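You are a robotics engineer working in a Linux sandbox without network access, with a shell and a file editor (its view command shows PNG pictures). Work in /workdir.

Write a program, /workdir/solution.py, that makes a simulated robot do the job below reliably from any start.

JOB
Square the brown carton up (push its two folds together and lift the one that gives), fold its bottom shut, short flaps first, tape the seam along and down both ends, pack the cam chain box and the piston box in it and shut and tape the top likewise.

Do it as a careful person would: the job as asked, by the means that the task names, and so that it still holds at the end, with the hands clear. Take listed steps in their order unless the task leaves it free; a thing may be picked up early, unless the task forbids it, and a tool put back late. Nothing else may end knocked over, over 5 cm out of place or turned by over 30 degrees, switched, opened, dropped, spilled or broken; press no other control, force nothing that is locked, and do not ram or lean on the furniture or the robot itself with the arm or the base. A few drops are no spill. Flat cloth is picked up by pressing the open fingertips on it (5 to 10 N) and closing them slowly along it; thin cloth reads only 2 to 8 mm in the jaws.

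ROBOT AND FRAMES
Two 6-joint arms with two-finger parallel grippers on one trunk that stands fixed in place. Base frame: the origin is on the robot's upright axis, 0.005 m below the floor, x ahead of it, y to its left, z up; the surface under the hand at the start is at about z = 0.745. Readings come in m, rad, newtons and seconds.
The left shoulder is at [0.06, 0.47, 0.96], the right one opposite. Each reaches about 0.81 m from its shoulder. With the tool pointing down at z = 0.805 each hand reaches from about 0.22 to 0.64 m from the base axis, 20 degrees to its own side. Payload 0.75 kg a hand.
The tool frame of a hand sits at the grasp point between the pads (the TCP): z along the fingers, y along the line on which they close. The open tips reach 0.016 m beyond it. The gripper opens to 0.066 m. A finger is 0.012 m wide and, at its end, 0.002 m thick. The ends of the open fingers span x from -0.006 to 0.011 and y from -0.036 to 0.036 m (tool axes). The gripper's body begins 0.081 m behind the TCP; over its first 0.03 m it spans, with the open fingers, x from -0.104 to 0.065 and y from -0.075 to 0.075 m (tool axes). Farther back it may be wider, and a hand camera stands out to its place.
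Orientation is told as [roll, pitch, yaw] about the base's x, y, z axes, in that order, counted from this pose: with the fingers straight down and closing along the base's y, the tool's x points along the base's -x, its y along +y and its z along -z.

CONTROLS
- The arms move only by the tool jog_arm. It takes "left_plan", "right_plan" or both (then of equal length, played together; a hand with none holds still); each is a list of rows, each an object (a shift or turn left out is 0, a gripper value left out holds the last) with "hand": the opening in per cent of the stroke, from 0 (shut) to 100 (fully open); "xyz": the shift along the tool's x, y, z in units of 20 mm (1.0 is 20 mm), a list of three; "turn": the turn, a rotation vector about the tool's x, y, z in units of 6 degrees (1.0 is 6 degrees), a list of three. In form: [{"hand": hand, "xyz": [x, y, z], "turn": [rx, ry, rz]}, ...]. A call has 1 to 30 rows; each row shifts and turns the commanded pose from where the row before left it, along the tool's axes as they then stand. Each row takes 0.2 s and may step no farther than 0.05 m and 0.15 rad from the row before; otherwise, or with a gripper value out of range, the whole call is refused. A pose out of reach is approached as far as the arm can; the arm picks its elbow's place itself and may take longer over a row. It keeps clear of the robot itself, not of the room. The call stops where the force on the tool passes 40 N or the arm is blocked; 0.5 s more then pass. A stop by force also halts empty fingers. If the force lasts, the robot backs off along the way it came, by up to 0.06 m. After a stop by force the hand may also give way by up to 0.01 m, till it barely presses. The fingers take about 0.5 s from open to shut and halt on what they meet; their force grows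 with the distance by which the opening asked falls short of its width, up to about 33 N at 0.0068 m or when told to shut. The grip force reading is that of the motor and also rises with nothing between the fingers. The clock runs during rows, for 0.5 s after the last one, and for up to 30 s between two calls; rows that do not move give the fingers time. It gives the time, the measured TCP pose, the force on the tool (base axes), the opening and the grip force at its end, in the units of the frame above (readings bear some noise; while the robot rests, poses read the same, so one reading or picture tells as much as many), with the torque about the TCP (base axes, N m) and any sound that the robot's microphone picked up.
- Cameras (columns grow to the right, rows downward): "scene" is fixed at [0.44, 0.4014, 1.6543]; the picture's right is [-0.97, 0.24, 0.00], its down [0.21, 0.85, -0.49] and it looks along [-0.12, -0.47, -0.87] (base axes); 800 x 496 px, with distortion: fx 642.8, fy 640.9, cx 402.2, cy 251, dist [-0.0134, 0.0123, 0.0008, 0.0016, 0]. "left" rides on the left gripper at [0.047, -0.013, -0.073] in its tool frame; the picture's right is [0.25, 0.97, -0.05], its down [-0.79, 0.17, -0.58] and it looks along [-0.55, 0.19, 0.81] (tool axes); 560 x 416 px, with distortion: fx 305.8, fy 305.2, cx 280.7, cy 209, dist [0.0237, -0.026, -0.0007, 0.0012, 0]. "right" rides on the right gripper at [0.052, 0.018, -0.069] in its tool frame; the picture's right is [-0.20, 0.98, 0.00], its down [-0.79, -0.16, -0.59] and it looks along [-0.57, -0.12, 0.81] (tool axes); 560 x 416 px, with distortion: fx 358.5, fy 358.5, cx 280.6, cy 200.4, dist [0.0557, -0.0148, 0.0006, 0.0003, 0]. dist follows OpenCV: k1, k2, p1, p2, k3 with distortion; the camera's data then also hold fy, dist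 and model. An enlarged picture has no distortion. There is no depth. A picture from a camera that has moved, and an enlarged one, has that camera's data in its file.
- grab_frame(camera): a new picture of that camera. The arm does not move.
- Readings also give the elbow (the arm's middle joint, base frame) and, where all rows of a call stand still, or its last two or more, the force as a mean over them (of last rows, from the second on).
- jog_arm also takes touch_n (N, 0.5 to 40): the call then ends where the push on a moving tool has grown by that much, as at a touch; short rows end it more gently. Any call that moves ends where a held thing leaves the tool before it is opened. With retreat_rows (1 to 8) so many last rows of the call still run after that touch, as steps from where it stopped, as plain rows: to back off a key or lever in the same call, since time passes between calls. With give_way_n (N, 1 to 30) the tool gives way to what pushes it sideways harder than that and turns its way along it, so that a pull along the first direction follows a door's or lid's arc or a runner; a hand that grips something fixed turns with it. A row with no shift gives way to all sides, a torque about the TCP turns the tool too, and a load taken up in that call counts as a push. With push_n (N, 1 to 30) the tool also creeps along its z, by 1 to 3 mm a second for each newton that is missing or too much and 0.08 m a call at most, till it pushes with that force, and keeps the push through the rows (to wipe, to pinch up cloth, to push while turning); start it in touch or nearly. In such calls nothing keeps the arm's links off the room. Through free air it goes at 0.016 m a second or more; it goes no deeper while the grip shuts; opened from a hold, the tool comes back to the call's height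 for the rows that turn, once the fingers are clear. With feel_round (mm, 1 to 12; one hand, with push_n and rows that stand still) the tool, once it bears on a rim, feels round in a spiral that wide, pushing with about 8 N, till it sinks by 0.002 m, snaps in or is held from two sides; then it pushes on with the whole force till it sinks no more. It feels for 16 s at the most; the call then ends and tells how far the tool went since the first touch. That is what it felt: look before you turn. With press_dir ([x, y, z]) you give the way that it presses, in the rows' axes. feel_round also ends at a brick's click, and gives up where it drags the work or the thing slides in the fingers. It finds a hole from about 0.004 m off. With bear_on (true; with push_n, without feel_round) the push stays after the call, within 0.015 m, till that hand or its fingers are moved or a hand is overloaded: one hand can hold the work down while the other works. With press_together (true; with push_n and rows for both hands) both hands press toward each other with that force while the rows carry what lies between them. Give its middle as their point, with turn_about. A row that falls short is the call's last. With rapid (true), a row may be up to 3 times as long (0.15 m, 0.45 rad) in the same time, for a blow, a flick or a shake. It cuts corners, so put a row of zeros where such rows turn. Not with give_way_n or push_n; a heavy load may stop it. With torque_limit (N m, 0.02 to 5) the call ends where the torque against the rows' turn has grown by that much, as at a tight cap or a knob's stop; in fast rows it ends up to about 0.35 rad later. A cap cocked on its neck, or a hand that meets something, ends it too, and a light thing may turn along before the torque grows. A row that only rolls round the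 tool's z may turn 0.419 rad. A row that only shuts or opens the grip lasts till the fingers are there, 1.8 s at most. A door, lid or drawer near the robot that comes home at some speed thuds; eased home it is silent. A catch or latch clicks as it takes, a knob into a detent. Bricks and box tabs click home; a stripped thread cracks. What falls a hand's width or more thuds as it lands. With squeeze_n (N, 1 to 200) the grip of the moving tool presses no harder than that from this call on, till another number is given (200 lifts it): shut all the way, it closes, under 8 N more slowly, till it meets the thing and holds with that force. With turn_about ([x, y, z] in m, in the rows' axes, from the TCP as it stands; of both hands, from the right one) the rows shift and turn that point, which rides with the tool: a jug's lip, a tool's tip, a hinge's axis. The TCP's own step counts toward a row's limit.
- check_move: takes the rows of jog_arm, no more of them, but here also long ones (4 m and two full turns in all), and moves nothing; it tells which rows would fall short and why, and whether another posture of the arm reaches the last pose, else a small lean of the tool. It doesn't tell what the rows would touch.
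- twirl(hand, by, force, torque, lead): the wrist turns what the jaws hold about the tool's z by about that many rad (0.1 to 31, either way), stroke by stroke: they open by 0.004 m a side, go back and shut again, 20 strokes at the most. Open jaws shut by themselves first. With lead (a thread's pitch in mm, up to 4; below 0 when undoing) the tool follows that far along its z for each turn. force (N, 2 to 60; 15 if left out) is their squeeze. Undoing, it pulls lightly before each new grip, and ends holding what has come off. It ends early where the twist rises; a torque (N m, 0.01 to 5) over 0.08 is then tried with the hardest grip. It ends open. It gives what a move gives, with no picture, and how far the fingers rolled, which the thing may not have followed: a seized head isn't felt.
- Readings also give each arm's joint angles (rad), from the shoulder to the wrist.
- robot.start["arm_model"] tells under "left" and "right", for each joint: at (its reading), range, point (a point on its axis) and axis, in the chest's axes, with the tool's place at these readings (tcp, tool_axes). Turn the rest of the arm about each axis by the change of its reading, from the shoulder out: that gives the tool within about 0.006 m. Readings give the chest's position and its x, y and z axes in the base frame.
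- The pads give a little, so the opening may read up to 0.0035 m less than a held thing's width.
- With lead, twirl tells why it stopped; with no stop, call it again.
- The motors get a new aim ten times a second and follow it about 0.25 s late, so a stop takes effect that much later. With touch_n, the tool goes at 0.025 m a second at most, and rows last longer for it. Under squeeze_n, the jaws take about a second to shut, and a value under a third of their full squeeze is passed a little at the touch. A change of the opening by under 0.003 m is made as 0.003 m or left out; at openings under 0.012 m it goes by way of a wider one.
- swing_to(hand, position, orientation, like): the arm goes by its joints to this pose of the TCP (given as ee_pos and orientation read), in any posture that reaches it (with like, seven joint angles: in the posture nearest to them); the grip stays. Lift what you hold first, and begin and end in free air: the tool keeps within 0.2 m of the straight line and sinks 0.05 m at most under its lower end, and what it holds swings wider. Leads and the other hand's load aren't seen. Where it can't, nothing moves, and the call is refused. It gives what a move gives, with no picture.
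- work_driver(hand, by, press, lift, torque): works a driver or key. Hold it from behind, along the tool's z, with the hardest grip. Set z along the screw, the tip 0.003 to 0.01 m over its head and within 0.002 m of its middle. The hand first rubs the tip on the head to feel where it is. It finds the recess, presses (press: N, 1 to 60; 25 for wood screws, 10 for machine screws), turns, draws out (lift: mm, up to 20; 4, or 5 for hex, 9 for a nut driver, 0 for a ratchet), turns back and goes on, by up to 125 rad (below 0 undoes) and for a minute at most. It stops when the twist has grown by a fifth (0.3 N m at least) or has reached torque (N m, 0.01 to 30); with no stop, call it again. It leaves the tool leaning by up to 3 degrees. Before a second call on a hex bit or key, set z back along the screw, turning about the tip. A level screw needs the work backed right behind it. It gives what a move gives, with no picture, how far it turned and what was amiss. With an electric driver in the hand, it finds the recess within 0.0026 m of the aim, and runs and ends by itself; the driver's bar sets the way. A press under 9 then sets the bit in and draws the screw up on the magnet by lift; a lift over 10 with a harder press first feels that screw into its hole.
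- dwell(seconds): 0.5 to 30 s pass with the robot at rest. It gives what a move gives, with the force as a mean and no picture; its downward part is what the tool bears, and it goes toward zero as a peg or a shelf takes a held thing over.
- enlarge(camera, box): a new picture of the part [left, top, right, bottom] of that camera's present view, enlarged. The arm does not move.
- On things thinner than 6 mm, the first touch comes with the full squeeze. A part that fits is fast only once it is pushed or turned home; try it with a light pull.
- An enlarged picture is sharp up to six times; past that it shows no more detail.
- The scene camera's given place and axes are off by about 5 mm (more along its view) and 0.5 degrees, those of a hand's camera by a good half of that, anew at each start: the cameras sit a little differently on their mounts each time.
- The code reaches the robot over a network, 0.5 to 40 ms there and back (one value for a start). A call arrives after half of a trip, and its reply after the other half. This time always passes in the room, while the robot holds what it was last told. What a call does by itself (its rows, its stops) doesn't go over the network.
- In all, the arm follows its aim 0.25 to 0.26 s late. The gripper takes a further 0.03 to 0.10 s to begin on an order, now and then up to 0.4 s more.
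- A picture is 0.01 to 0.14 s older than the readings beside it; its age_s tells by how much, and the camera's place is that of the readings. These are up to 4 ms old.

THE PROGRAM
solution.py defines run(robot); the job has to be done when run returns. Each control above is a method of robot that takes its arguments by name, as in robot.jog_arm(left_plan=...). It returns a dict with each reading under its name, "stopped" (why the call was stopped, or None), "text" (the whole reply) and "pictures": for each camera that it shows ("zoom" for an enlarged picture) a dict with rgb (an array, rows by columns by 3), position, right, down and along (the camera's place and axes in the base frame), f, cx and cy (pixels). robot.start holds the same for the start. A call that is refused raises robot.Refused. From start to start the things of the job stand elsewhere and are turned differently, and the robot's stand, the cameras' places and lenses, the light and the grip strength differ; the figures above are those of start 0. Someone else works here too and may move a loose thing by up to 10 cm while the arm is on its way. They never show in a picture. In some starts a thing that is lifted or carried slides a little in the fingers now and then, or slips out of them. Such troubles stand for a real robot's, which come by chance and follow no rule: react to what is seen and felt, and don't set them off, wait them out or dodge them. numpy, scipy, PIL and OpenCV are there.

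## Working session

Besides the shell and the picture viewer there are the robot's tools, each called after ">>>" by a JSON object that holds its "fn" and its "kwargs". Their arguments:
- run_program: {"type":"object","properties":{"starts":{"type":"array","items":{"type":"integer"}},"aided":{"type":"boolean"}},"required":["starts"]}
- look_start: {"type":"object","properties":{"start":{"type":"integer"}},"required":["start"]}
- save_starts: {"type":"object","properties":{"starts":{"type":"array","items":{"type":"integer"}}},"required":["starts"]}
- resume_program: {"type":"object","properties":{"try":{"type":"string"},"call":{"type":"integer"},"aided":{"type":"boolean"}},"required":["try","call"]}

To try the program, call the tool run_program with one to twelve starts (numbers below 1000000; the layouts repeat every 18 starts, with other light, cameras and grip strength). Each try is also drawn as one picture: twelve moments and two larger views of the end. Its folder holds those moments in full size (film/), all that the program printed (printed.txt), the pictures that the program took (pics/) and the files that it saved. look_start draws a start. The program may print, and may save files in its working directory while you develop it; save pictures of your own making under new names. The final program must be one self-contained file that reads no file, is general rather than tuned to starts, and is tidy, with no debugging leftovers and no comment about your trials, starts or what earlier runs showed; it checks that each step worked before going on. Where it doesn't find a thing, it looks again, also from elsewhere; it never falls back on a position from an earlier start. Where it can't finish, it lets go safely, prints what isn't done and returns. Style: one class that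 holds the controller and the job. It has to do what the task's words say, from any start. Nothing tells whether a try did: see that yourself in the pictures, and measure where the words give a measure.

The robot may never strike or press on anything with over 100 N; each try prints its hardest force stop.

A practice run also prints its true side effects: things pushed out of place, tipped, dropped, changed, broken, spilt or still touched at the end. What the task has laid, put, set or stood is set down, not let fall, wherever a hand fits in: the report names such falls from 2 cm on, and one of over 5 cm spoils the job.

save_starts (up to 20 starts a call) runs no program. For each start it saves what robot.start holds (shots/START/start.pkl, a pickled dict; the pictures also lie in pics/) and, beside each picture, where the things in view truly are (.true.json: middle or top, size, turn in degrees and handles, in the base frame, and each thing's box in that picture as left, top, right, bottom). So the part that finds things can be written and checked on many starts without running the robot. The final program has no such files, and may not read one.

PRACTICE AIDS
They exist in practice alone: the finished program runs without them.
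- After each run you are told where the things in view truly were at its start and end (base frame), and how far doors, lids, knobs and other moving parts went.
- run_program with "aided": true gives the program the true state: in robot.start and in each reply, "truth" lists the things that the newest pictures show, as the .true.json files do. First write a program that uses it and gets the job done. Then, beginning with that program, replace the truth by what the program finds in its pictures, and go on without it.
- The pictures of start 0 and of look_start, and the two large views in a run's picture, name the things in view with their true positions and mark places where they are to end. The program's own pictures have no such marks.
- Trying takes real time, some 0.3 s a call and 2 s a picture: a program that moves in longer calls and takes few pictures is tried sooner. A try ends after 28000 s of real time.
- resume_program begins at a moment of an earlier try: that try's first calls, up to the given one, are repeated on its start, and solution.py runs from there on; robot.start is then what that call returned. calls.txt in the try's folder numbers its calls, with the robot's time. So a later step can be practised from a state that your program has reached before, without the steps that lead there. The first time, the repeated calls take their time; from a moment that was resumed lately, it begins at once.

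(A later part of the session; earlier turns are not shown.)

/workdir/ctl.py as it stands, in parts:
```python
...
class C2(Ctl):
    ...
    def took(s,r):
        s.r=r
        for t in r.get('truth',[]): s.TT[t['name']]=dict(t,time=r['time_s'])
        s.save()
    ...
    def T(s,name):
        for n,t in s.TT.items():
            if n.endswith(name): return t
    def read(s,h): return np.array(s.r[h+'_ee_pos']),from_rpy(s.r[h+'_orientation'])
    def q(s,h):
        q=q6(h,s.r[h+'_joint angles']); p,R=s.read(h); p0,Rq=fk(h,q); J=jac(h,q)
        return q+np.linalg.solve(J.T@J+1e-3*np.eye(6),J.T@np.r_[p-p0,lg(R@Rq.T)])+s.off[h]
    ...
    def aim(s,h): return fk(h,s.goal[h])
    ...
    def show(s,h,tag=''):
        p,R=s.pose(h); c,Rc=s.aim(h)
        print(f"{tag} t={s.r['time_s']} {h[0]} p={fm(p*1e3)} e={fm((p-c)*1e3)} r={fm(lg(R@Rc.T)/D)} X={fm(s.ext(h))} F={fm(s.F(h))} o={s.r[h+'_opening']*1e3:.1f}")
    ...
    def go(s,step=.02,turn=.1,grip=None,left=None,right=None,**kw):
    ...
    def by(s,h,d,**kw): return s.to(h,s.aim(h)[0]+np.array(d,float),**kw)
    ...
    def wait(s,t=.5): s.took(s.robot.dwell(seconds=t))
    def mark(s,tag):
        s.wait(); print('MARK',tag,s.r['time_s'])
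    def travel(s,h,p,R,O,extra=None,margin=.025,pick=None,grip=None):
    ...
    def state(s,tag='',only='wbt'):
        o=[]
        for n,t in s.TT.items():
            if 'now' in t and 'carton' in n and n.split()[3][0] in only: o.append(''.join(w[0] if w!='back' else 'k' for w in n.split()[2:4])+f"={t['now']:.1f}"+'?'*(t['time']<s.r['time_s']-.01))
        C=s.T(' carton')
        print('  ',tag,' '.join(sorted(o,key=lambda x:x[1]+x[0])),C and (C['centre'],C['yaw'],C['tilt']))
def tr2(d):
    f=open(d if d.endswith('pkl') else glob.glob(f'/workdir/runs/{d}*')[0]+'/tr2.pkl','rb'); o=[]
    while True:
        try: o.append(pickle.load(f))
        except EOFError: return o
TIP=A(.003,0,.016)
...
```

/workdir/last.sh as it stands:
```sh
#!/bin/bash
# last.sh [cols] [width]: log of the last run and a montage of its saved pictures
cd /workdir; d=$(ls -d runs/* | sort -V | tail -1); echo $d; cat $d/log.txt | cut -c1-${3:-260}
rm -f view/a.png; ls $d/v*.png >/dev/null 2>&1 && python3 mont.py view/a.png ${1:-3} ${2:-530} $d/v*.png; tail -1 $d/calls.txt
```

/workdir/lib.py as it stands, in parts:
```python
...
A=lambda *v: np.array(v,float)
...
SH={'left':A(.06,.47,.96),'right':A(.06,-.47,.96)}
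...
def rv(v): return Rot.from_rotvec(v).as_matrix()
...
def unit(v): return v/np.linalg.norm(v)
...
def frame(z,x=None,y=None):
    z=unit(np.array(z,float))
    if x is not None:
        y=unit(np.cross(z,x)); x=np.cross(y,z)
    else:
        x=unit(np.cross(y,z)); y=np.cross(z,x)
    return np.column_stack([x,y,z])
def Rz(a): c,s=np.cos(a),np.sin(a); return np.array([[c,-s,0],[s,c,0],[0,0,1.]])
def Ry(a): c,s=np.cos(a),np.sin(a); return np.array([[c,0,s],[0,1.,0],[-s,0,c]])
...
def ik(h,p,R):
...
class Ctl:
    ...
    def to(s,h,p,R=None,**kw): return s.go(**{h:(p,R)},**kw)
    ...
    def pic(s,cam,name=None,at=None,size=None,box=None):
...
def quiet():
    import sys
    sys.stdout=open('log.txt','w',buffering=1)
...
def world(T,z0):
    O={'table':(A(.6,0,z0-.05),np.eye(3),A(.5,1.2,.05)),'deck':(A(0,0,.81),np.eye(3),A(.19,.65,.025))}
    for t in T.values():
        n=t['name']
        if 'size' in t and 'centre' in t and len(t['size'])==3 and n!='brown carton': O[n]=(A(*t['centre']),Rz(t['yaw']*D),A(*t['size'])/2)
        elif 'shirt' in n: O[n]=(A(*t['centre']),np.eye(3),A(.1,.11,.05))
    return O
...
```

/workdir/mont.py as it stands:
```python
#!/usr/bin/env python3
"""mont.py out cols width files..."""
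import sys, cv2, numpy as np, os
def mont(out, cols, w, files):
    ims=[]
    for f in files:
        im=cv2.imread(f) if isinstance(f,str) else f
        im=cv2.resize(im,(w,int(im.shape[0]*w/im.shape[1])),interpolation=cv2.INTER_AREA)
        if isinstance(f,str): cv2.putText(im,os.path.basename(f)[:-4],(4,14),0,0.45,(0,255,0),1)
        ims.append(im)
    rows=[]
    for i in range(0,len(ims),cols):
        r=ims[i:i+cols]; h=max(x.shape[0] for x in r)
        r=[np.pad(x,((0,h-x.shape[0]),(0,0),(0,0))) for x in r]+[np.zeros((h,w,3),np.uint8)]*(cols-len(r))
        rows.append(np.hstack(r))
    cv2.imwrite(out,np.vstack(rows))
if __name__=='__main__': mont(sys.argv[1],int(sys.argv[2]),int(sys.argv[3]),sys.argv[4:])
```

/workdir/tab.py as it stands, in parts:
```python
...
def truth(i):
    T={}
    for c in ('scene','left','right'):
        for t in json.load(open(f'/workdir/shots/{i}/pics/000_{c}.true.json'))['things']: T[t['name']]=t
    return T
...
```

View /workdir/view/a.png

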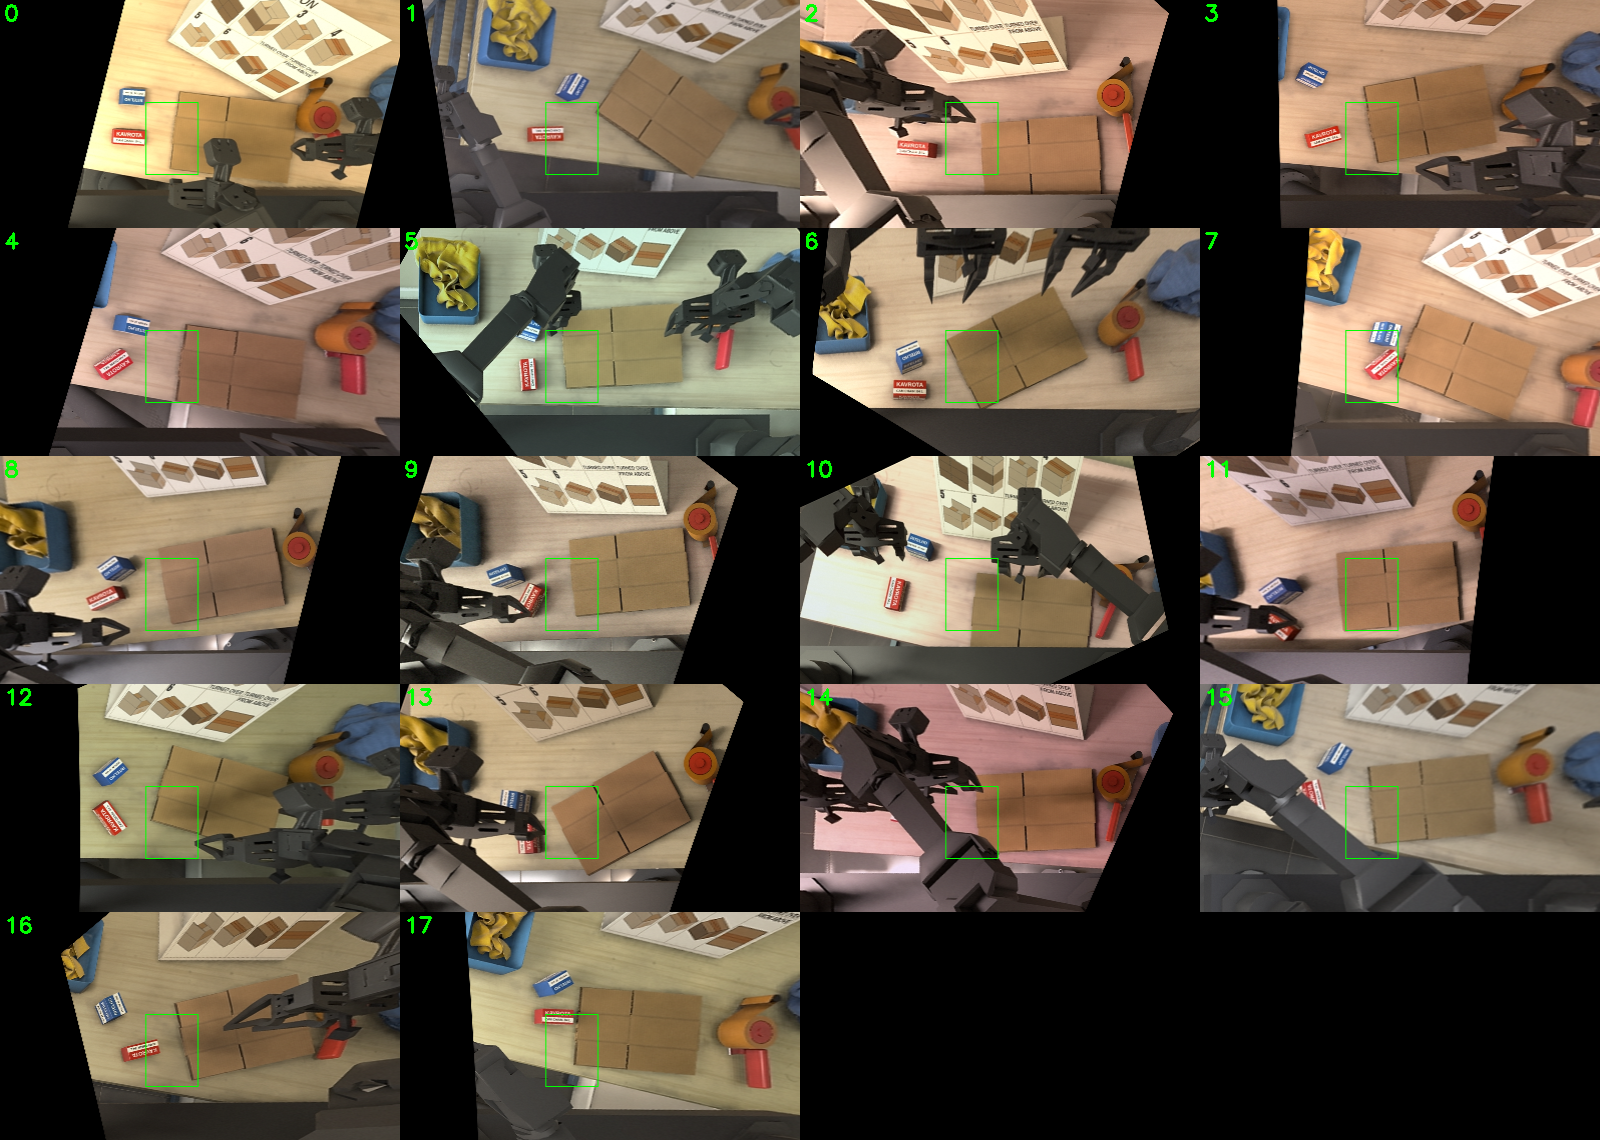

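```bash
cd /workdir && cat > /tmp/k1.py <<'E'
import sys; sys.path.insert(0,'/workdir')
from lib import *
f=lambda S:' '.join('['+' '.join(f'{x/D:.0f}' for x in q)+']' for q in S)
print('clamp roll (x_tool = Ry(a) * -Z)')
for z in (.835,.94):
  for a in range(-180,181,45):
    print(z,a,end=' ')
    for h,s in (('left',1),('right',-1)):
        R=Ry(a*D)@frame(-s*Y,x=-Z); print(h,f(ik(h,A(.38,s*.13,z),R)),end=' ')
    print()
print('gun')
for gam in (0,20,35):
  for x,z,b in ((.53,.88,-10),(.53,.95,0),(.4,.95,20),(.26,.95,40),(.25,.88,60),(.25,.88,80),(.53,.80,-10),(.26,.865,40),(.25,.8,60),(.25,.8,80)):
    G=Ry(-b*D)@frame(-Y,x=-Z); p=A(x,0,z)+G@(A(-.052,-.0175,-.004)-A(.141,-.05,0)); R=G@frame(A(np.sin(gam*D),0,-np.cos(gam*D)),y=Y)
    print(gam,x,z,b,f(ik('right',p,R)))
E
python3 /tmp/k1.py
```

```text
clamp roll (x_tool = Ry(a) * -Z)
0.835 -180 left [-24 47 116 -113 83 -16] [-24 47 116 67 -83 164] right [24 47 116 113 83 16] [24 47 116 -67 -83 -164] 
0.835 -135 left [-24 47 116 -113 83 -61] [-24 47 116 67 -83 119] right [24 47 116 113 83 61] [24 47 116 -67 -83 -119] 
0.835 -90 left [-24 47 116 -113 83 -106] [-24 47 116 67 -83 74] right [24 47 116 113 83 106] [24 47 116 -67 -83 -74] 
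0.835 -45 left [-24 47 116 -113 83 -151] [-24 47 116 67 -83 29] right [24 47 116 113 83 151] [24 47 116 -67 -83 -29] 
0.835 0 left [-24 47 116 -113 83 164] [-24 47 116 67 -83 -16] right [24 47 116 113 83 -164] [24 47 116 -67 -83 16] 
0.835 45 left [-24 47 116 -113 83 119] [-24 47 116 67 -83 -61] right [24 47 116 113 83 -119] [24 47 116 -67 -83 61] 
0.835 90 left [-24 47 116 -113 83 74] [-24 47 116 67 -83 -106] right [24 47 116 113 83 -74] [24 47 116 -67 -83 106] 
0.835 135 left [-24 47 116 -113 83 29] [-24 47 116 67 -83 -151] right [24 47 116 113 83 -29] [24 47 116 -67 -83 151] 
0.835 180 left [-24 47 116 -113 83 -16] [-24 47 116 67 -83 164] right [24 47 116 113 83 16] [24 47 116 -67 -83 -164] 
0.94 -180 left [-24 28 121 -111 78 -29] [-24 28 121 69 -78 151] right [24 28 121 111 78 29] [24 28 121 -69 -78 -151] 
0.94 -135 left [-24 28 121 -111 78 -74] [-24 28 121 69 -78 106] right [24 28 121 111 78 74] [24 28 121 -69 -78 -106] 
0.94 -90 left [-24 28 121 -111 78 -119] [-24 28 121 69 -78 61] right [24 28 121 111 78 119] [24 28 121 -69 -78 -61] 
0.94 -45 left [-24 28 121 -111 78 -164] [-24 28 121 69 -78 16] right [24 28 121 111 78 164] [24 28 121 -69 -78 -16] 
0.94 0 left [-24 28 121 -111 78 151] [-24 28 121 69 -78 -29] right [24 28 121 111 78 -151] [24 28 121 -69 -78 29] 
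0.94 45 left [-24 28 121 -111 78 106] [-24 28 121 69 -78 -74] right [24 28 121 111 78 -106] [24 28 121 -69 -78 74] 
0.94 90 left [-24 28 121 -111 78 61] [-24 28 121 69 -78 -119] right [24 28 121 111 78 -61] [24 28 121 -69 -78 119] 
0.94 135 left [-24 28 121 -111 78 16] [-24 28 121 69 -78 -164] right [24 28 121 111 78 -16] [24 28 121 -69 -78 164] 
0.94 180 left [-24 28 121 -111 78 -29] [-24 28 121 69 -78 151] right [24 28 121 111 78 29] [24 28 121 -69 -78 -151] 
gun
0 0.53 0.88 -10 
0 0.53 0.95 0 [29 54 26 84 62 102] [29 54 26 -96 -62 -78]
0 0.4 0.95 20 [42 13 96 106 51 45] [42 13 96 -74 -51 -135]
0 0.26 0.95 40 [70 -6 125 143 35 -8] [70 -6 125 -37 -35 172]
0 0.25 0.88 60 [82 8 136 170 55 -54] [82 8 136 -10 -55 126]
0 0.25 0.88 80 [89 20 137 -1 -67 100]
0 0.53 0.8 -10 
0 0.26 0.865 40 [70 5 132 153 50 -22] [70 5 132 -27 -50 158]
0 0.25 0.8 60 [82 25 136 171 71 -57] [82 25 136 -9 -71 123]
0 0.25 0.8 80 [89 37 134 -1 -81 100]
20 0.53 0.88 -10 
20 0.53 0.95 0 
20 0.4 0.95 20 [46 9 89 69 38 80] [46 9 89 -111 -38 -100]
20 0.26 0.95 40 [79 -10 118 -150 4 -71] [79 -10 118 30 -4 109]
20 0.25 0.88 60 [94 4 132 -146 41 -84] [94 4 132 34 -41 96]
20 0.25 0.88 80 [102 19 133 -144 64 -96] [102 19 133 36 -64 84]
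20 0.53 0.8 -10 
20 0.26 0.865 40 [79 -2 128 -175 21 -46] [79 -2 128 5 -21 134]
20 0.25 0.8 60 [94 18 135 -154 55 -73] [94 18 135 26 -55 107]
20 0.25 0.8 80 [102 36 131 -147 75 -88] [102 36 131 33 -75 92]
35 0.53 0.88 -10 
35 0.53 0.95 0 
35 0.4 0.95 20 [49 10 80 35 42 113] [49 10 80 -145 -42 -67]
35 0.26 0.95 40 [85 -8 109 -48 23 -171] [85 -8 109 132 -23 9]
35 0.25 0.88 60 [101 5 125 -110 43 -114] [101 5 125 70 -43 66]
35 0.25 0.88 80 [109 22 126 -119 66 -110] [109 22 126 61 -66 70]
35 0.53 0.8 -10 
35 0.26 0.865 40 [85 -2 120 -92 17 -125] [85 -2 120 88 -17 55]
35 0.25 0.8 60 [101 17 128 -123 50 -94] [101 17 128 57 -50 86]
35 0.25 0.8 80 [109 36 124 -123 73 -99] [109 36 124 57 -73 81]
```

```bash
cd /workdir && cat >> ctl.py <<'E'
def carton(c):
    """Centre and axes (u long, w across, t toward the top flaps) of the squared carton, from the truth."""
    c.pic('scene'); c.took(c.r); now=c.r['time_s']
    W={k:c.T(k+' wall') for k in ('left','right','back')}; l,r,k=(A(*W[n]['centre']) for n in ('left','right','back')); f=A(*c.T(' carton')['centre'])
    if min(t['time'] for t in (*W.values(),c.T(' carton')))<now-.01: print('STALE')
    u=unit(r-l); w=unit(k-f); t=unit(np.cross(w,u))
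    return (l+r+k+f)/4,np.column_stack([u,np.cross(u,t),t])
E
cat > solution.py <<'E'
import sys; sys.path.insert(0,'/workdir')
from ctl import *
def run(robot):
    quiet()
    c=C2(robot); z0=c.T('box')['foot_top_z'][0]; sg={'left':1,'right':-1}
    C=c.T(' carton'); u=Rz(C['yaw']*D)@X; v=np.cross(Z,u); o=A(*C['centre']); o[2]=z0
    R=c.aim('right')[1]
    def B(th,d):
        b=.24*u+(.17-d)*(u*np.cos(th*D)+Z*np.sin(th*D))
        return (o-.12*u+b+.005*Z-R@TIP,None)
    c.go(right=[B(t,.009) for t in (95,105,115,125,131)],step=.008); c.state('over','w')
    c.go(right=[B(t,.0) for t in (125,115,105,95,85)],step=.008); c.state('back','w')
    c.by('right',.03*Z+.06*u,step=.01); c.state('free','w')
    m=o+.0885*Z; O=world(c.TT,z0); O['carton']=(m,np.c_[u,v,Z],A(.125,.14,.09))
    R={h:rv(-u*90*D)@frame(sg[h]*u,x=-Z) for h in SH}
    P=lambda h,m,d,a=0:(m-sg[h]*u*(.1235+d)-rv(-u*a*D)@R[h]@TIP,rv(-u*a*D)@R[h])
    for h in SH: c.travel(h,*P(h,m+.01*Z,.04),O,pick=lambda q:-q[4],grip=100)
    c.mark('ready'); c.state()
    m=m+.01*Z
    c.go(**{h:P(h,m,-.008) for h in SH},step=.006)
    for h in SH: c.show(h,'clamp')
    c.state(); c.go(**{h:P(h,m+.09*Z,-.008) for h in SH},step=.01); c.state('up'); c.pic('scene','s')
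    c.go(**{h:P(h,m+.09*Z,-.008,90) for h in SH},turn=.08); c.state('turned'); c.pic('scene','s')
    for h in SH: c.show(h,'turned')
    m=o+.139*Z; c.go(**{h:P(h,m,-.008,90) for h in SH},step=.006); c.state('down'); c.mark('down')
    c.go(**{h:P(h,m,.04,90) for h in SH},step=.006); c.state('free'); c.pic('scene','s'); c.pic('left','l')
    c.wait(3); c.mark('e'); c.state()
E
python3 dry.py 022 86
```

```text
dry ok
```

>>> {"fn": "resume_program", "kwargs": {"try": "022_start14", "call": 86, "aided": true}}

```text
start 14: the program ran to its end; ended at 143 s after 20 calls; force stops 0; side effects: none; picture: runs/031_start14/film.png
truly, at the start (base frame, m): brown carton middle [0.39, -0.14, 0.749], turned -87.0 degrees; cam chain box middle [0.37, 0.198, 0.761], turned -102.0 degrees; brown carton inside top [0.346, -0.142, 0.836], turned -87.0 degrees; piston box middle [0.479, 0.224, 0.773], turned -32.0 degrees; brown carton left wall middle [0.389, -0.105, 0.756], turned to 2.0 degrees (shut 90.0, open 0.0); brown carton left bottom flap middle [0.299, -0.109, 0.756], turned to 0.0 degrees (shut 90.0, open 0.0); brown carton front bottom flap middle [0.297, -0.145, 0.749], turned to 0.0 degrees (shut 90.0, open 0.0); brown carton left top flap middle [0.479, -0.101, 0.756], turned to 0.0 degrees (shut 90.0, open 0.0); brown carton front top flap middle [0.484, -0.136, 0.749], turned to 0.0 degrees (shut 90.0, open 0.0); brown carton back wall middle [0.398, -0.31, 0.759], turned to 178.0 degrees (shut 90.0, open 0.0); brown carton back bottom flap middle [0.305, -0.314, 0.759], turned to 0.0 degrees (shut 90.0, open 0.0); brown carton back top flap middle [0.492, -0.306, 0.759], turned to 0.0 degrees (shut 90.0, open 0.0); brown carton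 right wall middle [0.4, -0.345, 0.752], turned to 2.0 degrees (shut 90.0, open 0.0); brown carton right bottom flap middle [0.31, -0.349, 0.752], turned to -0.0 degrees (shut 90.0, open 0.0); brown carton right top flap middle [0.49, -0.341, 0.752], turned to -0.0 degrees (shut 90.0, open 0.0); red tape gun middle [0.438, -0.503, 0.776], turned -14.0 degrees
truly, at the end (base frame, m): cam chain box middle [0.267, 0.4, 0.761], turned -90.0 degrees; brown carton inside top [0.321, 0.083, 0.836], turned -86.0 degrees; piston box middle [0.396, 0.398, 0.773], turned -90.0 degrees; brown carton left wall middle [0.362, 0.128, 0.785], turned to 22.2 degrees (shut 90.0, open 0.0); brown carton right wall middle [0.38, -0.113, 0.781], turned to 22.2 degrees (shut 90.0, open 0.0); brown carton back wall middle [0.377, -0.071, 0.817], turned to 157.8 degrees (shut 90.0, open 0.0); brown carton left bottom flap middle [0.273, 0.121, 0.785], turned to 0.0 degrees (shut 90.0, open 0.0); brown carton right bottom flap middle [0.291, -0.12, 0.781], turned to 0.0 degrees (shut 90.0, open 0.0); brown carton left top flap middle [0.452, 0.135, 0.785], turned to 0.0 degrees (shut 90.0, open 0.0); brown carton back bottom flap middle [0.284, -0.078, 0.817], turned to 0.0 degrees (shut 90.0, open 0.0); brown carton right top flap middle [0.47, -0.106, 0.781], turned to -0.0 degrees (shut 90.0, open 0.0); brown carton back top flap middle [0.471, -0.064, 0.817], turned to 0.0 degrees (shut 90.0, open 0.0); brown carton front bottom flap middle [0.272, 0.079, 0.749], turned to 0.2 degrees (shut 90.0, open 0.0); brown carton front top flap middle [0.459, 0.093, 0.749], turned to 0.2 degrees (shut 90.0, open 0.0); red tape gun middle [0.438, -0.503, 0.776], turned -14.0 degrees; blue towel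 tub middle [0.64, 0.424, 0.775], turned -94.0 degrees
truly, parts that move: brown carton left wall turns from 90 (shut) to 0 (open) degrees: 2 at the start, 2 to 131.8 on the way, 22.2 at the end; brown carton left bottom flap turns from 90 (shut) to 0 (open) degrees: 0 at the start, 0 to 0 on the way, 0 at the end; brown carton front bottom flap turns from 90 (shut) to 0 (open) degrees: 0 at the start, 0 to 0.2 on the way, 0.2 at the end; brown carton left top flap turns from 90 (shut) to 0 (open) degrees: 0 at the start, 0 to 0 on the way, 0 at the end; brown carton front top flap turns from 90 (shut) to 0 (open) degrees: 0 at the start, 0 to 0.2 on the way, 0.2 at the end; brown carton back wall turns from 90 (shut) to 0 (open) degrees: 178 at the start, 48.2 to 178 on the way, 157.8 at the end; brown carton back bottom flap turns from 90 (shut) to 0 (open) degrees: 0 at the start, 0 to 0 on the way, 0 at the end; brown carton back top flap turns from 90 (shut) to 0 (open) degrees: 0 at the start, 0 to 0 on the way, 0 at the end
```

```bash
cd /workdir && ./last.sh 4 400
```

```text
runs/031_start14
state from /workdir/runs/022_start14/tr2.pkl
   over kw=48.2 lw=131.8 rw=131.8 ([0.367, 0.001, 0.749], -87.0, 0)
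   back kw=90.7 lw=89.3 rw=89.3 ([0.367, 0.001, 0.749], -87.0, 0)
   free kw=113.0 lw=67.0 rw=67.0 ([0.367, 0.001, 0.749], -87.0, 0)
MARK ready 123.7
    fb=0.2 kb=0.0 lb=0.0 rb=0.0 ft=0.2? kt=0.0 lt=0.0? rt=-0.0 kw=158.2 lw=21.8 rw=21.8 ([0.367, 0.001, 0.749], -87.0, 0)
clamp t=125.9 l p=(363 133 845) e=(0 0 -1) r=(0 0 0) X=(0 -0 -1) F=(-9 6 9) o=65.6
clamp t=125.9 r p=(378 -130 846) e=(1 0 1) r=(-0 -0 -0) X=(1 2 -1) F=(-9 -6 8) o=65.6
    fb=0.2 kb=0.0 lb=0.0 rb=0.0 ft=0.2? kt=0.0 lt=0.0? rt=-0.0 kw=164.6 lw=15.4 rw=15.4 ([0.367, 0.001, 0.749], -87.0, 0)
   up fb=0.2 kb=0.0 lb=0.0 rb=0.0 ft=0.2? kt=0.0 lt=0.0? rt=-0.0 kw=157.8 lw=22.2 rw=22.2 ([0.367, 0.001, 0.749], -87.0, 0)
   turned fb=0.2 kb=0.0 lb=0.0 rb=0.0 ft=0.2 kt=0.0 lt=0.0 rt=-0.0 kw=157.8 lw=22.2 rw=22.2 ([0.367, 0.001, 0.749], -87.0, 0)
turned t=133.0 l p=(359 132 932) e=(-1 -1 -1) r=(-0 0 0) X=(0 -1 -0) F=(5 -2 3) o=65.6
turned t=133.0 r p=(372 -130 932) e=(-2 0 -1) r=(0 0 -0) X=(-1 0 0) F=(4 0 4) o=65.8
   down fb=0.2 kb=0.0 lb=0.0 rb=0.0 ft=0.2 kt=0.0 lt=0.0 rt=-0.0 kw=157.8 lw=22.2 rw=22.2 ([0.367, 0.001, 0.749], -87.0, 0)
MARK down 136.4
   free fb=0.2 kb=0.0 lb=0.0 rb=0.0 ft=0.2 kt=0.0 lt=0.0 rt=-0.0 kw=157.8 lw=22.2 rw=22.2 ([0.367, 0.001, 0.749], -87.0, 0)
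MARK e 143.2
    fb=0.2 kb=0.0 lb=0.0 rb=0.0 ft=0.2 kt=0.0 lt=0.0 rt=-0.0 kw=157.8 lw=22.2 rw=22.2 ([0.367, 0.001, 0.749], -87.0, 0)
106 143.2 s dwell
```

View /workdir/view/a.png

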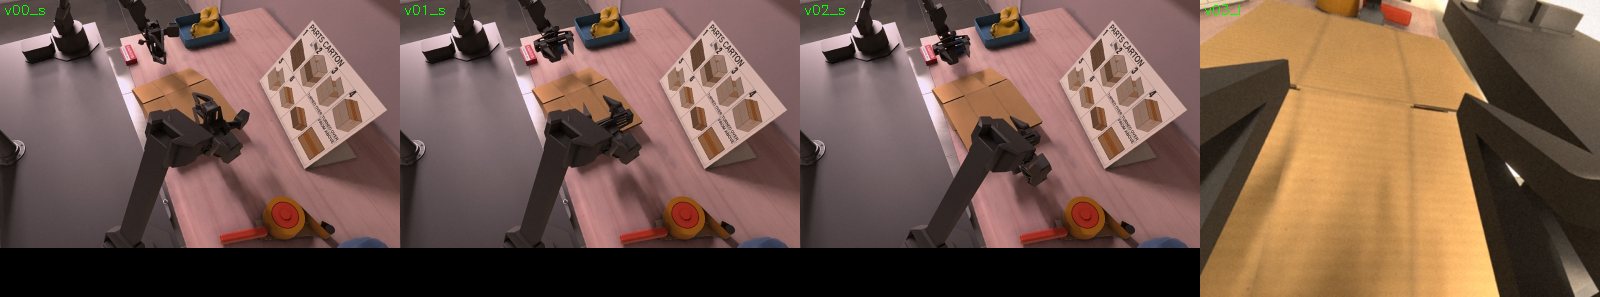

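```bash
cd /workdir && python3 - <<'E'
s=open('solution.py').read()
s=s.replace("c.state('over','w')","c.wait(12); c.state('over','w')")
s=s.replace("c.go(right=[B(t,.0) for t in (125,115,105,95,85)],step=.008); c.state('back','w')","c.go(right=[B(t,.006) for t in (125,115,105,95)],step=.008); c.state('back','w')")
s=s.replace("    c.by('right',.03*Z+.06*u,step=.01); c.state('free','w')\n","")
s=s.replace("    for h in SH: c.travel(h,*P(h,m+.01*Z,.04),O,pick=lambda q:-q[4],grip=100)\n","""    c.travel('left',*P('left',m+.01*Z,.04),O,pick=lambda q:-q[4],grip=100); c.to('left',*P('left',m+.01*Z,.015))
    c.by('right',.02*Z,step=.005); c.state('free','w'); c.by('right',.01*Z+.06*u,step=.01); c.state('free','w')
    c.travel('right',*P('right',m+.01*Z,.04),O,pick=lambda q:-q[4],grip=100)
""")
open('solution.py','w').write(s)
E
python3 dry.py 022 86
```

```text
dry ok
```

>>> {"fn": "resume_program", "kwargs": {"try": "022_start14", "call": 86, "aided": true}}

```text
start 14: the program ran to its end; ended at 157 s after 23 calls; force stops 0; side effects: none; picture: runs/032_start14/film.png
truly, at the start (base frame, m): brown carton middle [0.39, -0.14, 0.749], turned -87.0 degrees; cam chain box middle [0.37, 0.198, 0.761], turned -102.0 degrees; brown carton inside top [0.346, -0.142, 0.836], turned -87.0 degrees; piston box middle [0.479, 0.224, 0.773], turned -32.0 degrees; brown carton left wall middle [0.389, -0.105, 0.756], turned to 2.0 degrees (shut 90.0, open 0.0); brown carton left bottom flap middle [0.299, -0.109, 0.756], turned to 0.0 degrees (shut 90.0, open 0.0); brown carton front bottom flap middle [0.297, -0.145, 0.749], turned to 0.0 degrees (shut 90.0, open 0.0); brown carton left top flap middle [0.479, -0.101, 0.756], turned to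 0.0 degrees (shut 90.0, open 0.0); brown carton front top flap middle [0.484, -0.136, 0.749], turned to 0.0 degrees (shut 90.0, open 0.0); brown carton back wall middle [0.398, -0.31, 0.759], turned to 178.0 degrees (shut 90.0, open 0.0); brown carton back bottom flap middle [0.305, -0.314, 0.759], turned to 0.0 degrees (shut 90.0, open 0.0); brown carton back top flap middle [0.492, -0.306, 0.759], turned to 0.0 degrees (shut 90.0, open 0.0); brown carton right wall middle [0.4, -0.345, 0.752], turned to 2.0 degrees (shut 90.0, open 0.0); brown carton right bottom flap middle [0.31, -0.349, 0.752], turned to -0.0 degrees (shut 90.0, open 0.0); brown carton right top flap middle [0.49, -0.341, 0.752], turned to -0.0 degrees (shut 90.0, open 0.0); red tape gun middle [0.438, -0.503, 0.776], turned -14.0 degrees
truly, at the end (base frame, m): brown carton middle [0.259, -0.035, 0.884], turned -74.0 degrees; cam chain box middle [0.267, 0.4, 0.761], turned -90.0 degrees; brown carton inside top [0.343, -0.012, 0.928], turned -74.0 degrees; brown carton right wall middle [0.37, -0.113, 0.884], turned to 101.1 degrees (shut 90.0, open 0.0); brown carton left wall middle [0.303, 0.121, 0.884], turned to 101.1 degrees (shut 90.0, open 0.0); brown carton right top flap middle [0.37, -0.113, 0.794], turned to -0.0 degrees (shut 90.0, open 0.0); brown carton right bottom flap middle [0.37, -0.113, 0.974], turned to 0.0 degrees (shut 90.0, open 0.0); brown carton left top flap middle [0.304, 0.12, 0.794], turned to 1.3 degrees (shut 90.0, open 0.0); brown carton left bottom flap middle [0.304, 0.12, 0.974], turned to 1.1 degrees (shut 90.0, open 0.0); brown carton back wall middle [0.414, 0.043, 0.884], turned to 78.9 degrees (shut 90.0, open 0.0); brown carton back top flap middle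 [0.413, 0.043, 0.79], turned to 1.1 degrees (shut 90.0, open 0.0); brown carton back bottom flap middle [0.414, 0.043, 0.978], turned to -0.0 degrees (shut 90.0, open 0.0); brown carton front top flap middle [0.26, -0.035, 0.79], turned to 0.8 degrees (shut 90.0, open 0.0); brown carton front bottom flap middle [0.26, -0.035, 0.978], turned to 0.5 degrees (shut 90.0, open 0.0); red tape gun middle [0.438, -0.503, 0.776], turned -14.0 degrees; blue towel tub middle [0.64, 0.424, 0.775], turned -94.0 degrees
truly, parts that move: brown carton left wall turns from 90 (shut) to 0 (open) degrees: 2 at the start, 2 to 135 on the way, 101.1 at the end; brown carton left bottom flap turns from 90 (shut) to 0 (open) degrees: 0 at the start, 0 to 1.3 on the way, 1.1 at the end; brown carton front bottom flap turns from 90 (shut) to 0 (open) degrees: 0 at the start, 0 to 0.5 on the way, 0.5 at the end; brown carton left top flap turns from 90 (shut) to 0 (open) degrees: 0 at the start, 0 to 1.8 on the way, 1.3 at the end; brown carton front top flap turns from 90 (shut) to 0 (open) degrees: 0 at the start, 0 to 1.1 on the way, 0.8 at the end; brown carton back wall turns from 90 (shut) to 0 (open) degrees: 178 at the start, 45 to 178 on the way, 78.9 at the end; brown carton back bottom flap turns from 90 (shut) to 0 (open) degrees: 0 at the start, 0 to 0 on the way, -0 at the end; brown carton back top flap turns from 90 (shut) to 0 (open) degrees: 0 at the start, 0 to 1.1 on the way, 1.1 at the end
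```

```bash
cd /workdir && ./last.sh 4 400
```

```text
runs/032_start14
state from /workdir/runs/022_start14/tr2.pkl
   over kw=48.0 lw=132.0 rw=132.0 ([0.367, 0.001, 0.749], -87.0, 0)
   back kw=79.5 lw=100.5 rw=100.5 ([0.367, 0.001, 0.749], -87.0, 0)
   free kw=80.5 lw=99.5 rw=99.5 ([0.367, 0.001, 0.749], -87.0, 0)
   free kw=81.5 lw=98.5 rw=98.5 ([0.367, 0.001, 0.749], -87.0, 0)
MARK ready 137.7
    fb=0.2 kb=0.0 lb=1.3 rb=0.0 ft=0.2? kt=0.0 lt=0.0? rt=0.0 kw=45.0 lw=135.0 rw=135.0 ([0.367, 0.001, 0.749], -87.0, 0)
clamp t=139.9 l p=(369 141 842) e=(6 9 -4) r=(0 1 1) X=(-1 10 -0) F=(-10 19 8) o=66.1
clamp t=139.9 r p=(388 -139 850) e=(11 -9 4) r=(1 0 -2) X=(0 -11 3) F=(-7 -19 12) o=64.6
    fb=0.2 kb=0.0 lb=1.3 rb=0.0 ft=0.2? kt=0.1 lt=0.0? rt=0.0 kw=45.0 lw=135.0 rw=135.0 ([0.367, 0.001, 0.749], -87.0, 0)
   up fb=0.5 kb=0.0 lb=1.3 rb=0.0 ft=0.2? kt=0.2 lt=0.0? rt=0.0 kw=45.0 lw=135.0 rw=135.0 ([0.367, 0.001, 0.749], -87.0, 0)
   turned fb=0.5 kb=0.0 lb=1.3 rb=0.0 ft=1.1 kt=0.2 lt=0.0? rt=0.0 kw=45.0 lw=135.0 rw=135.0 ([0.262, -0.072, 0.959], -89.0, 88)
turned t=146.8 l p=(356 133 929) e=(-5 1 -4) r=(0 0 -1) X=(-3 3 0) F=(4 6 0) o=66.1
turned t=146.8 r p=(377 -135 932) e=(3 -5 -1) r=(0 0 -1) X=(-0 -6 1) F=(5 -5 4) o=65.8
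   down fb=0.5 kb=0.0 lb=1.3 rb=0.0 ft=1.1 kt=0.2 lt=1.8 rt=0.0 kw=45.0 lw=135.0 rw=135.0 ([0.262, -0.072, 0.91], -89.0, 88)
MARK down 150.2
   free fb=0.5 kb=-0.0 lb=1.1 rb=0.0 ft=0.8 kt=1.1 lt=1.3 rt=-0.0 kw=78.9 lw=101.1 rw=101.1 ([0.259, -0.035, 0.884], -74.0, 90)
MARK e 157.0
    fb=0.5 kb=-0.0 lb=1.1 rb=0.0 ft=0.8 kt=1.1 lt=1.3 rt=-0.0 kw=78.9 lw=101.1 rw=101.1 ([0.259, -0.035, 0.884], -74.0, 90)
109 157.0 s dwell
```

View /workdir/view/a.png

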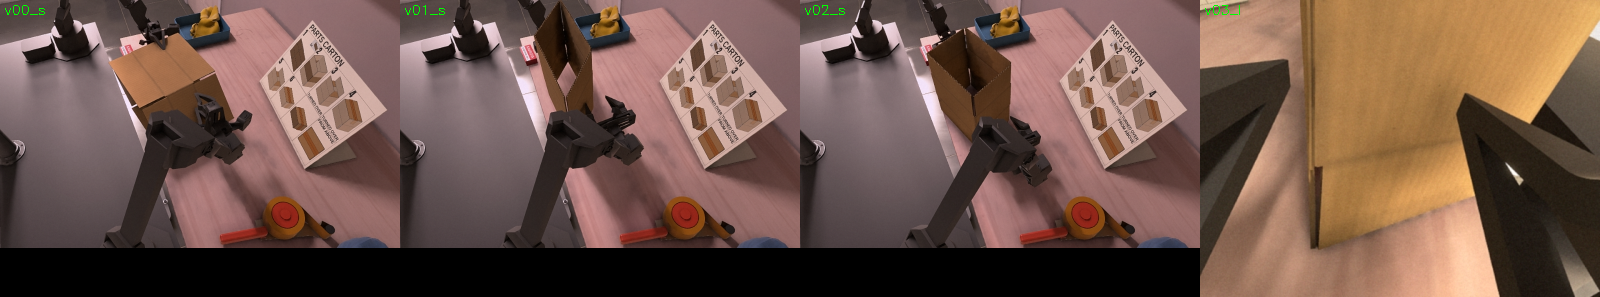

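```bash
cd /workdir && ls runs/032_start14/film; tail -24 runs/032_start14/calls.txt | tr '\n' ';'; python3 - <<'E'
from ctl import *
for s,r in tr2('032'):
    T=s['TT']; print(r['time_s'],r['left_ee_pos'],r['right_ee_pos'],T['brown carton left wall']['now'],T['brown carton left wall']['centre'],T['brown carton']['time'])
E
python3 mont.py view/a.png 4 400 runs/032_start14/film/*
```

```text
00_93s.png
01_100s.png
02_100s.png
03_117s.png
04_124s.png
05_135s.png
06_135s.png
07_142s.png
08_147s.png
09_152s.png
10_152s.png
11_157s.png
86 100.5 s dwell;87 104.3 s jog_arm;88 116.8 s dwell;89 120.3 s jog_arm;90 124.5 s jog_arm;91 126.4 s jog_arm;92 127.4 s jog_arm;93 128.7 s jog_arm;94 130.6 s jog_arm;95 135.2 s jog_arm;96 136.7 s jog_arm;97 137.7 s dwell;98 139.9 s jog_arm;99 142.2 s jog_arm;100 142.2 s grab_frame;101 146.8 s jog_arm;102 146.8 s grab_frame;103 149.2 s jog_arm;104 150.2 s dwell;105 152.4 s jog_arm;106 152.4 s grab_frame;107 152.4 s grab_frame;108 155.9 s dwell;109 157.0 s dwell;104.3 [0.3514, 0.3243, 0.9318] [0.3763, -0.0219, 0.8958] 131.8 [0.36, 0.179, 0.813] 100.5
116.8 [0.3515, 0.3243, 0.9318] [0.3764, -0.0218, 0.8953] 132.0 [0.361, 0.179, 0.813] 100.5
120.3 [0.3515, 0.3243, 0.9319] [0.3807, -0.1138, 0.9356] 100.5 [0.362, 0.128, 0.834] 100.5
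124.5 [0.357, 0.1797, 0.8474] [0.3805, -0.1146, 0.9359] 100.2 [0.362, 0.128, 0.834] 100.5
126.4 [0.3571, 0.1796, 0.8472] [0.3805, -0.1147, 0.9359] 100.2 [0.362, 0.128, 0.834] 100.5
127.4 [0.3577, 0.1546, 0.8446] [0.3805, -0.1147, 0.9359] 100.2 [0.362, 0.128, 0.834] 100.5
128.7 [0.3578, 0.1542, 0.8446] [0.3808, -0.1171, 0.9487] 99.5 [0.365, 0.121, 0.834] 100.5
130.6 [0.3578, 0.1542, 0.8446] [0.3817, -0.1773, 0.9594] 98.5 [0.364, 0.057, 0.833] 100.5
135.2 [0.3578, 0.1542, 0.8446] [0.3919, -0.1852, 0.8479] 133.8 [0.308, 0.048, 0.811] 100.5
136.7 [0.3579, 0.1541, 0.8446] [0.394, -0.1867, 0.8493] 135.0 [0.308, 0.077, 0.81] 100.5
137.7 [0.3579, 0.1541, 0.8446] [0.394, -0.1867, 0.8493] 135.0 [0.308, 0.077, 0.81] 100.5
139.9 [0.3651, 0.1396, 0.8418] [0.4019, -0.1459, 0.8529] 135.0 [0.316, 0.114, 0.81] 100.5
142.2 [0.3604, 0.1352, 0.9272] [0.3938, -0.1413, 0.9387] 135.0 [0.313, 0.112, 0.894] 100.5
146.8 [0.3515, 0.1316, 0.9283] [0.3906, -0.1412, 0.9366] 135.0 [0.32, 0.11, 0.978] 146.8
149.2 [0.3527, 0.131, 0.8802] [0.3927, -0.1405, 0.887] 135.0 [0.321, 0.109, 0.929] 149.2
150.2 [0.3527, 0.131, 0.8801] [0.3927, -0.1405, 0.887] 135.0 [0.321, 0.109, 0.929] 150.2
152.4 [0.353, 0.1795, 0.883] [0.388, -0.1853, 0.885] 101.1 [0.303, 0.121, 0.884] 152.4
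155.9 [0.353, 0.1797, 0.883] [0.388, -0.1854, 0.885] 101.1 [0.303, 0.121, 0.884] 155.9
157.0 [0.353, 0.1797, 0.883] [0.388, -0.1854, 0.885] 101.1 [0.303, 0.121, 0.884] 157.0
```

View /workdir/view/a.png

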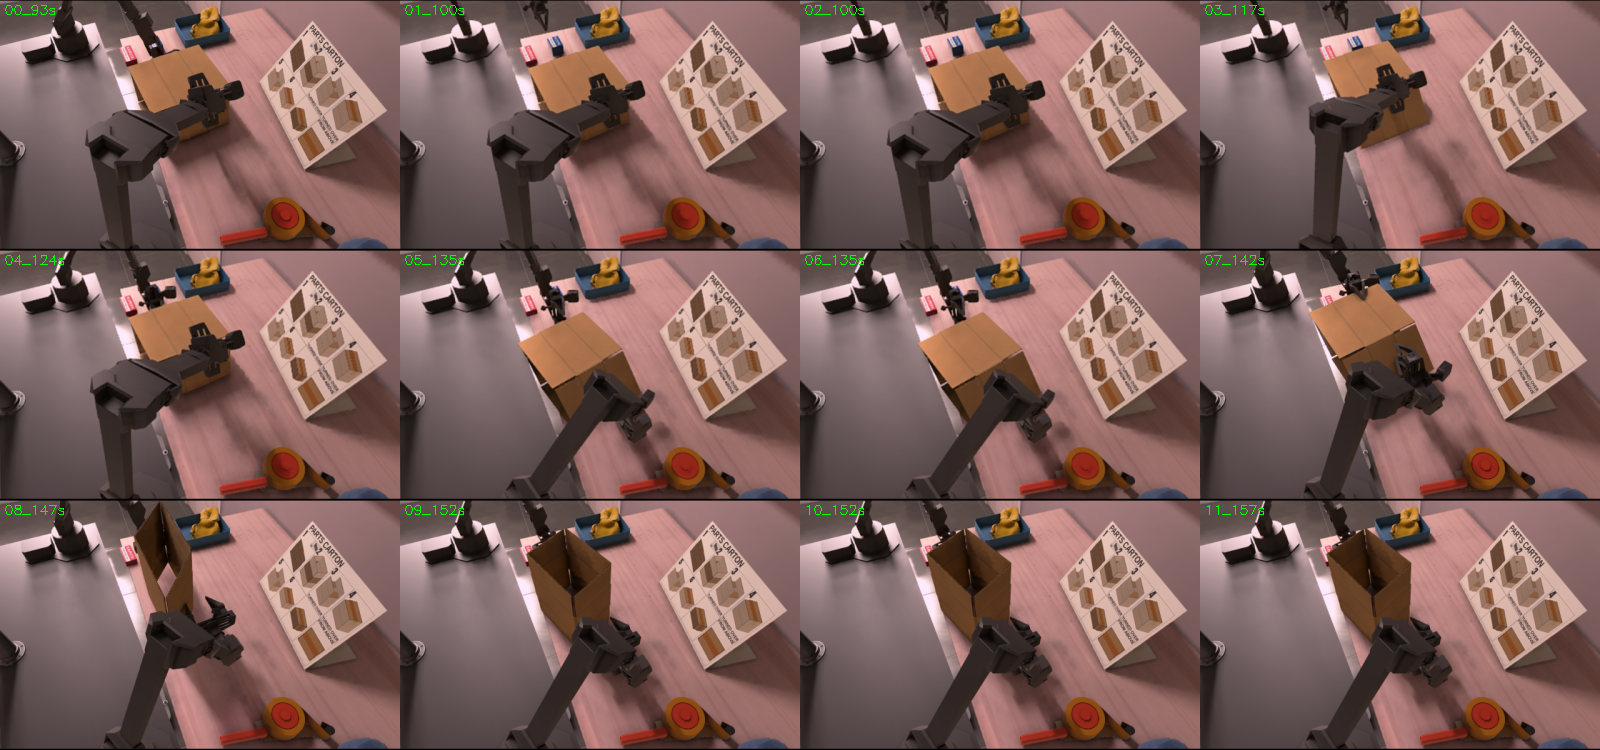

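```bash
cd /workdir && python3 - <<'E'
from ctl import *
for d in ('023','031'):
  print(d)
  for s,r in tr2(d)[:(40 if d=='023' else 5)][::(2 if d=='023' else 1)]:
    T=s['TT']; g=lambda n:(T['brown carton '+n]['centre'],'?'*(T['brown carton '+n]['time']<r['time_s']-.01))
    print(r['time_s'],r['right_ee_pos'],T['brown carton left wall']['now'],*g('left wall'),*g('right wall'),*g('back wall'))
E
```

```text
023
101.3 [0.3791, -0.1116, 0.9367] 97.2 [0.361, 0.134, 0.835]  [0.373, -0.11, 0.836]  [0.367, 0.023, 0.921] 
103.6 [0.378, -0.0848, 0.9308] 106.6 [0.361, 0.147, 0.832]  [0.373, -0.096, 0.833]  [0.365, 0.05, 0.916] 
106.0 [0.3774, -0.0599, 0.9207] 115.9 [0.363, 0.16, 0.827]  [0.373, -0.083, 0.828]  [0.366, 0.075, 0.906] 
108.3 [0.377, -0.0356, 0.9067] 125.4 [0.362, 0.172, 0.819]  [0.373, -0.071, 0.821]  [0.365, 0.1, 0.891] 
110.7 [0.3782, -0.0152, 0.8892] 135.0 [0.365, 0.182, 0.81]  [0.373, -0.06, 0.812]  [0.367, 0.121, 0.873] 
113.0 [0.386, 0.0033, 0.8894] 135.0 [0.369, 0.202, 0.81]  [0.38, -0.04, 0.812]  [0.372, 0.141, 0.873] 
115.4 [0.3912, 0.0213, 0.8889] 135.0 [0.366, 0.22, 0.81]  [0.384, -0.021, 0.812]  [0.37, 0.159, 0.873] 
117.3 [0.3966, 0.0325, 0.8846] 135.0 [0.367, 0.238, 0.81]  [0.389, -0.004, 0.812]  [0.372, 0.177, 0.873] 
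120.3 [0.3896, 0.0012, 0.912] 120.0 [0.368, 0.223, 0.824]  [0.389, -0.019, 0.825]  [0.375, 0.144, 0.9] 
122.7 [0.3882, -0.0184, 0.933] 108.6 [0.37, 0.208, 0.831]  [0.39, -0.035, 0.832]  [0.378, 0.114, 0.914] 
125.0 [0.3877, -0.0415, 0.9487] 94.2 [0.371, 0.187, 0.836]  [0.392, -0.056, 0.836]  [0.381, 0.072, 0.922] 
127.4 [0.3872, -0.0661, 0.9618] 93.0 [0.372, 0.185, 0.836]  [0.392, -0.057, 0.836]  [0.382, 0.069, 0.922] 
129.7 [0.3865, -0.0927, 0.9693] 93.0 [0.372, 0.185, 0.836]  [0.392, -0.057, 0.836]  [0.382, 0.069, 0.922] 
132.1 [0.3858, -0.1203, 0.9717] 93.0 [0.372, 0.185, 0.836]  [0.392, -0.057, 0.836]  [0.382, 0.069, 0.922] 
134.1 [0.3858, -0.1205, 0.9717] 93.0 [0.372, 0.185, 0.836]  [0.392, -0.057, 0.836]  [0.382, 0.069, 0.922] 
138.8 [0.3864, -0.1228, 1.0036] 93.0 [0.372, 0.185, 0.836]  [0.392, -0.057, 0.836]  [0.382, 0.069, 0.922] 
143.3 [0.3864, -0.1228, 1.0037] 93.0 [0.372, 0.185, 0.836]  [0.392, -0.057, 0.836]  [0.382, 0.069, 0.922] 
031
104.3 [0.3763, -0.0219, 0.8958] 131.8 [0.36, 0.179, 0.813]  [0.372, -0.064, 0.816]  [0.364, 0.114, 0.879] 
108.6 [0.3816, -0.1441, 0.9385] 89.3 [0.364, 0.114, 0.836]  [0.376, -0.129, 0.836]  [0.37, -0.008, 0.923] 
110.6 [0.3831, -0.2049, 0.9641] 67.0 [0.365, 0.082, 0.83]  [0.377, -0.161, 0.829]  [0.373, -0.073, 0.909] 
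114.7 [0.383, -0.2052, 0.9641] 66.8 [0.366, 0.082, 0.83]  [0.377, -0.162, 0.828]  [0.373, -0.073, 0.909] 
116.7 [0.383, -0.2052, 0.9641] 66.8 [0.366, 0.082, 0.83]  [0.377, -0.162, 0.828]  [0.373, -0.073, 0.909] 
```

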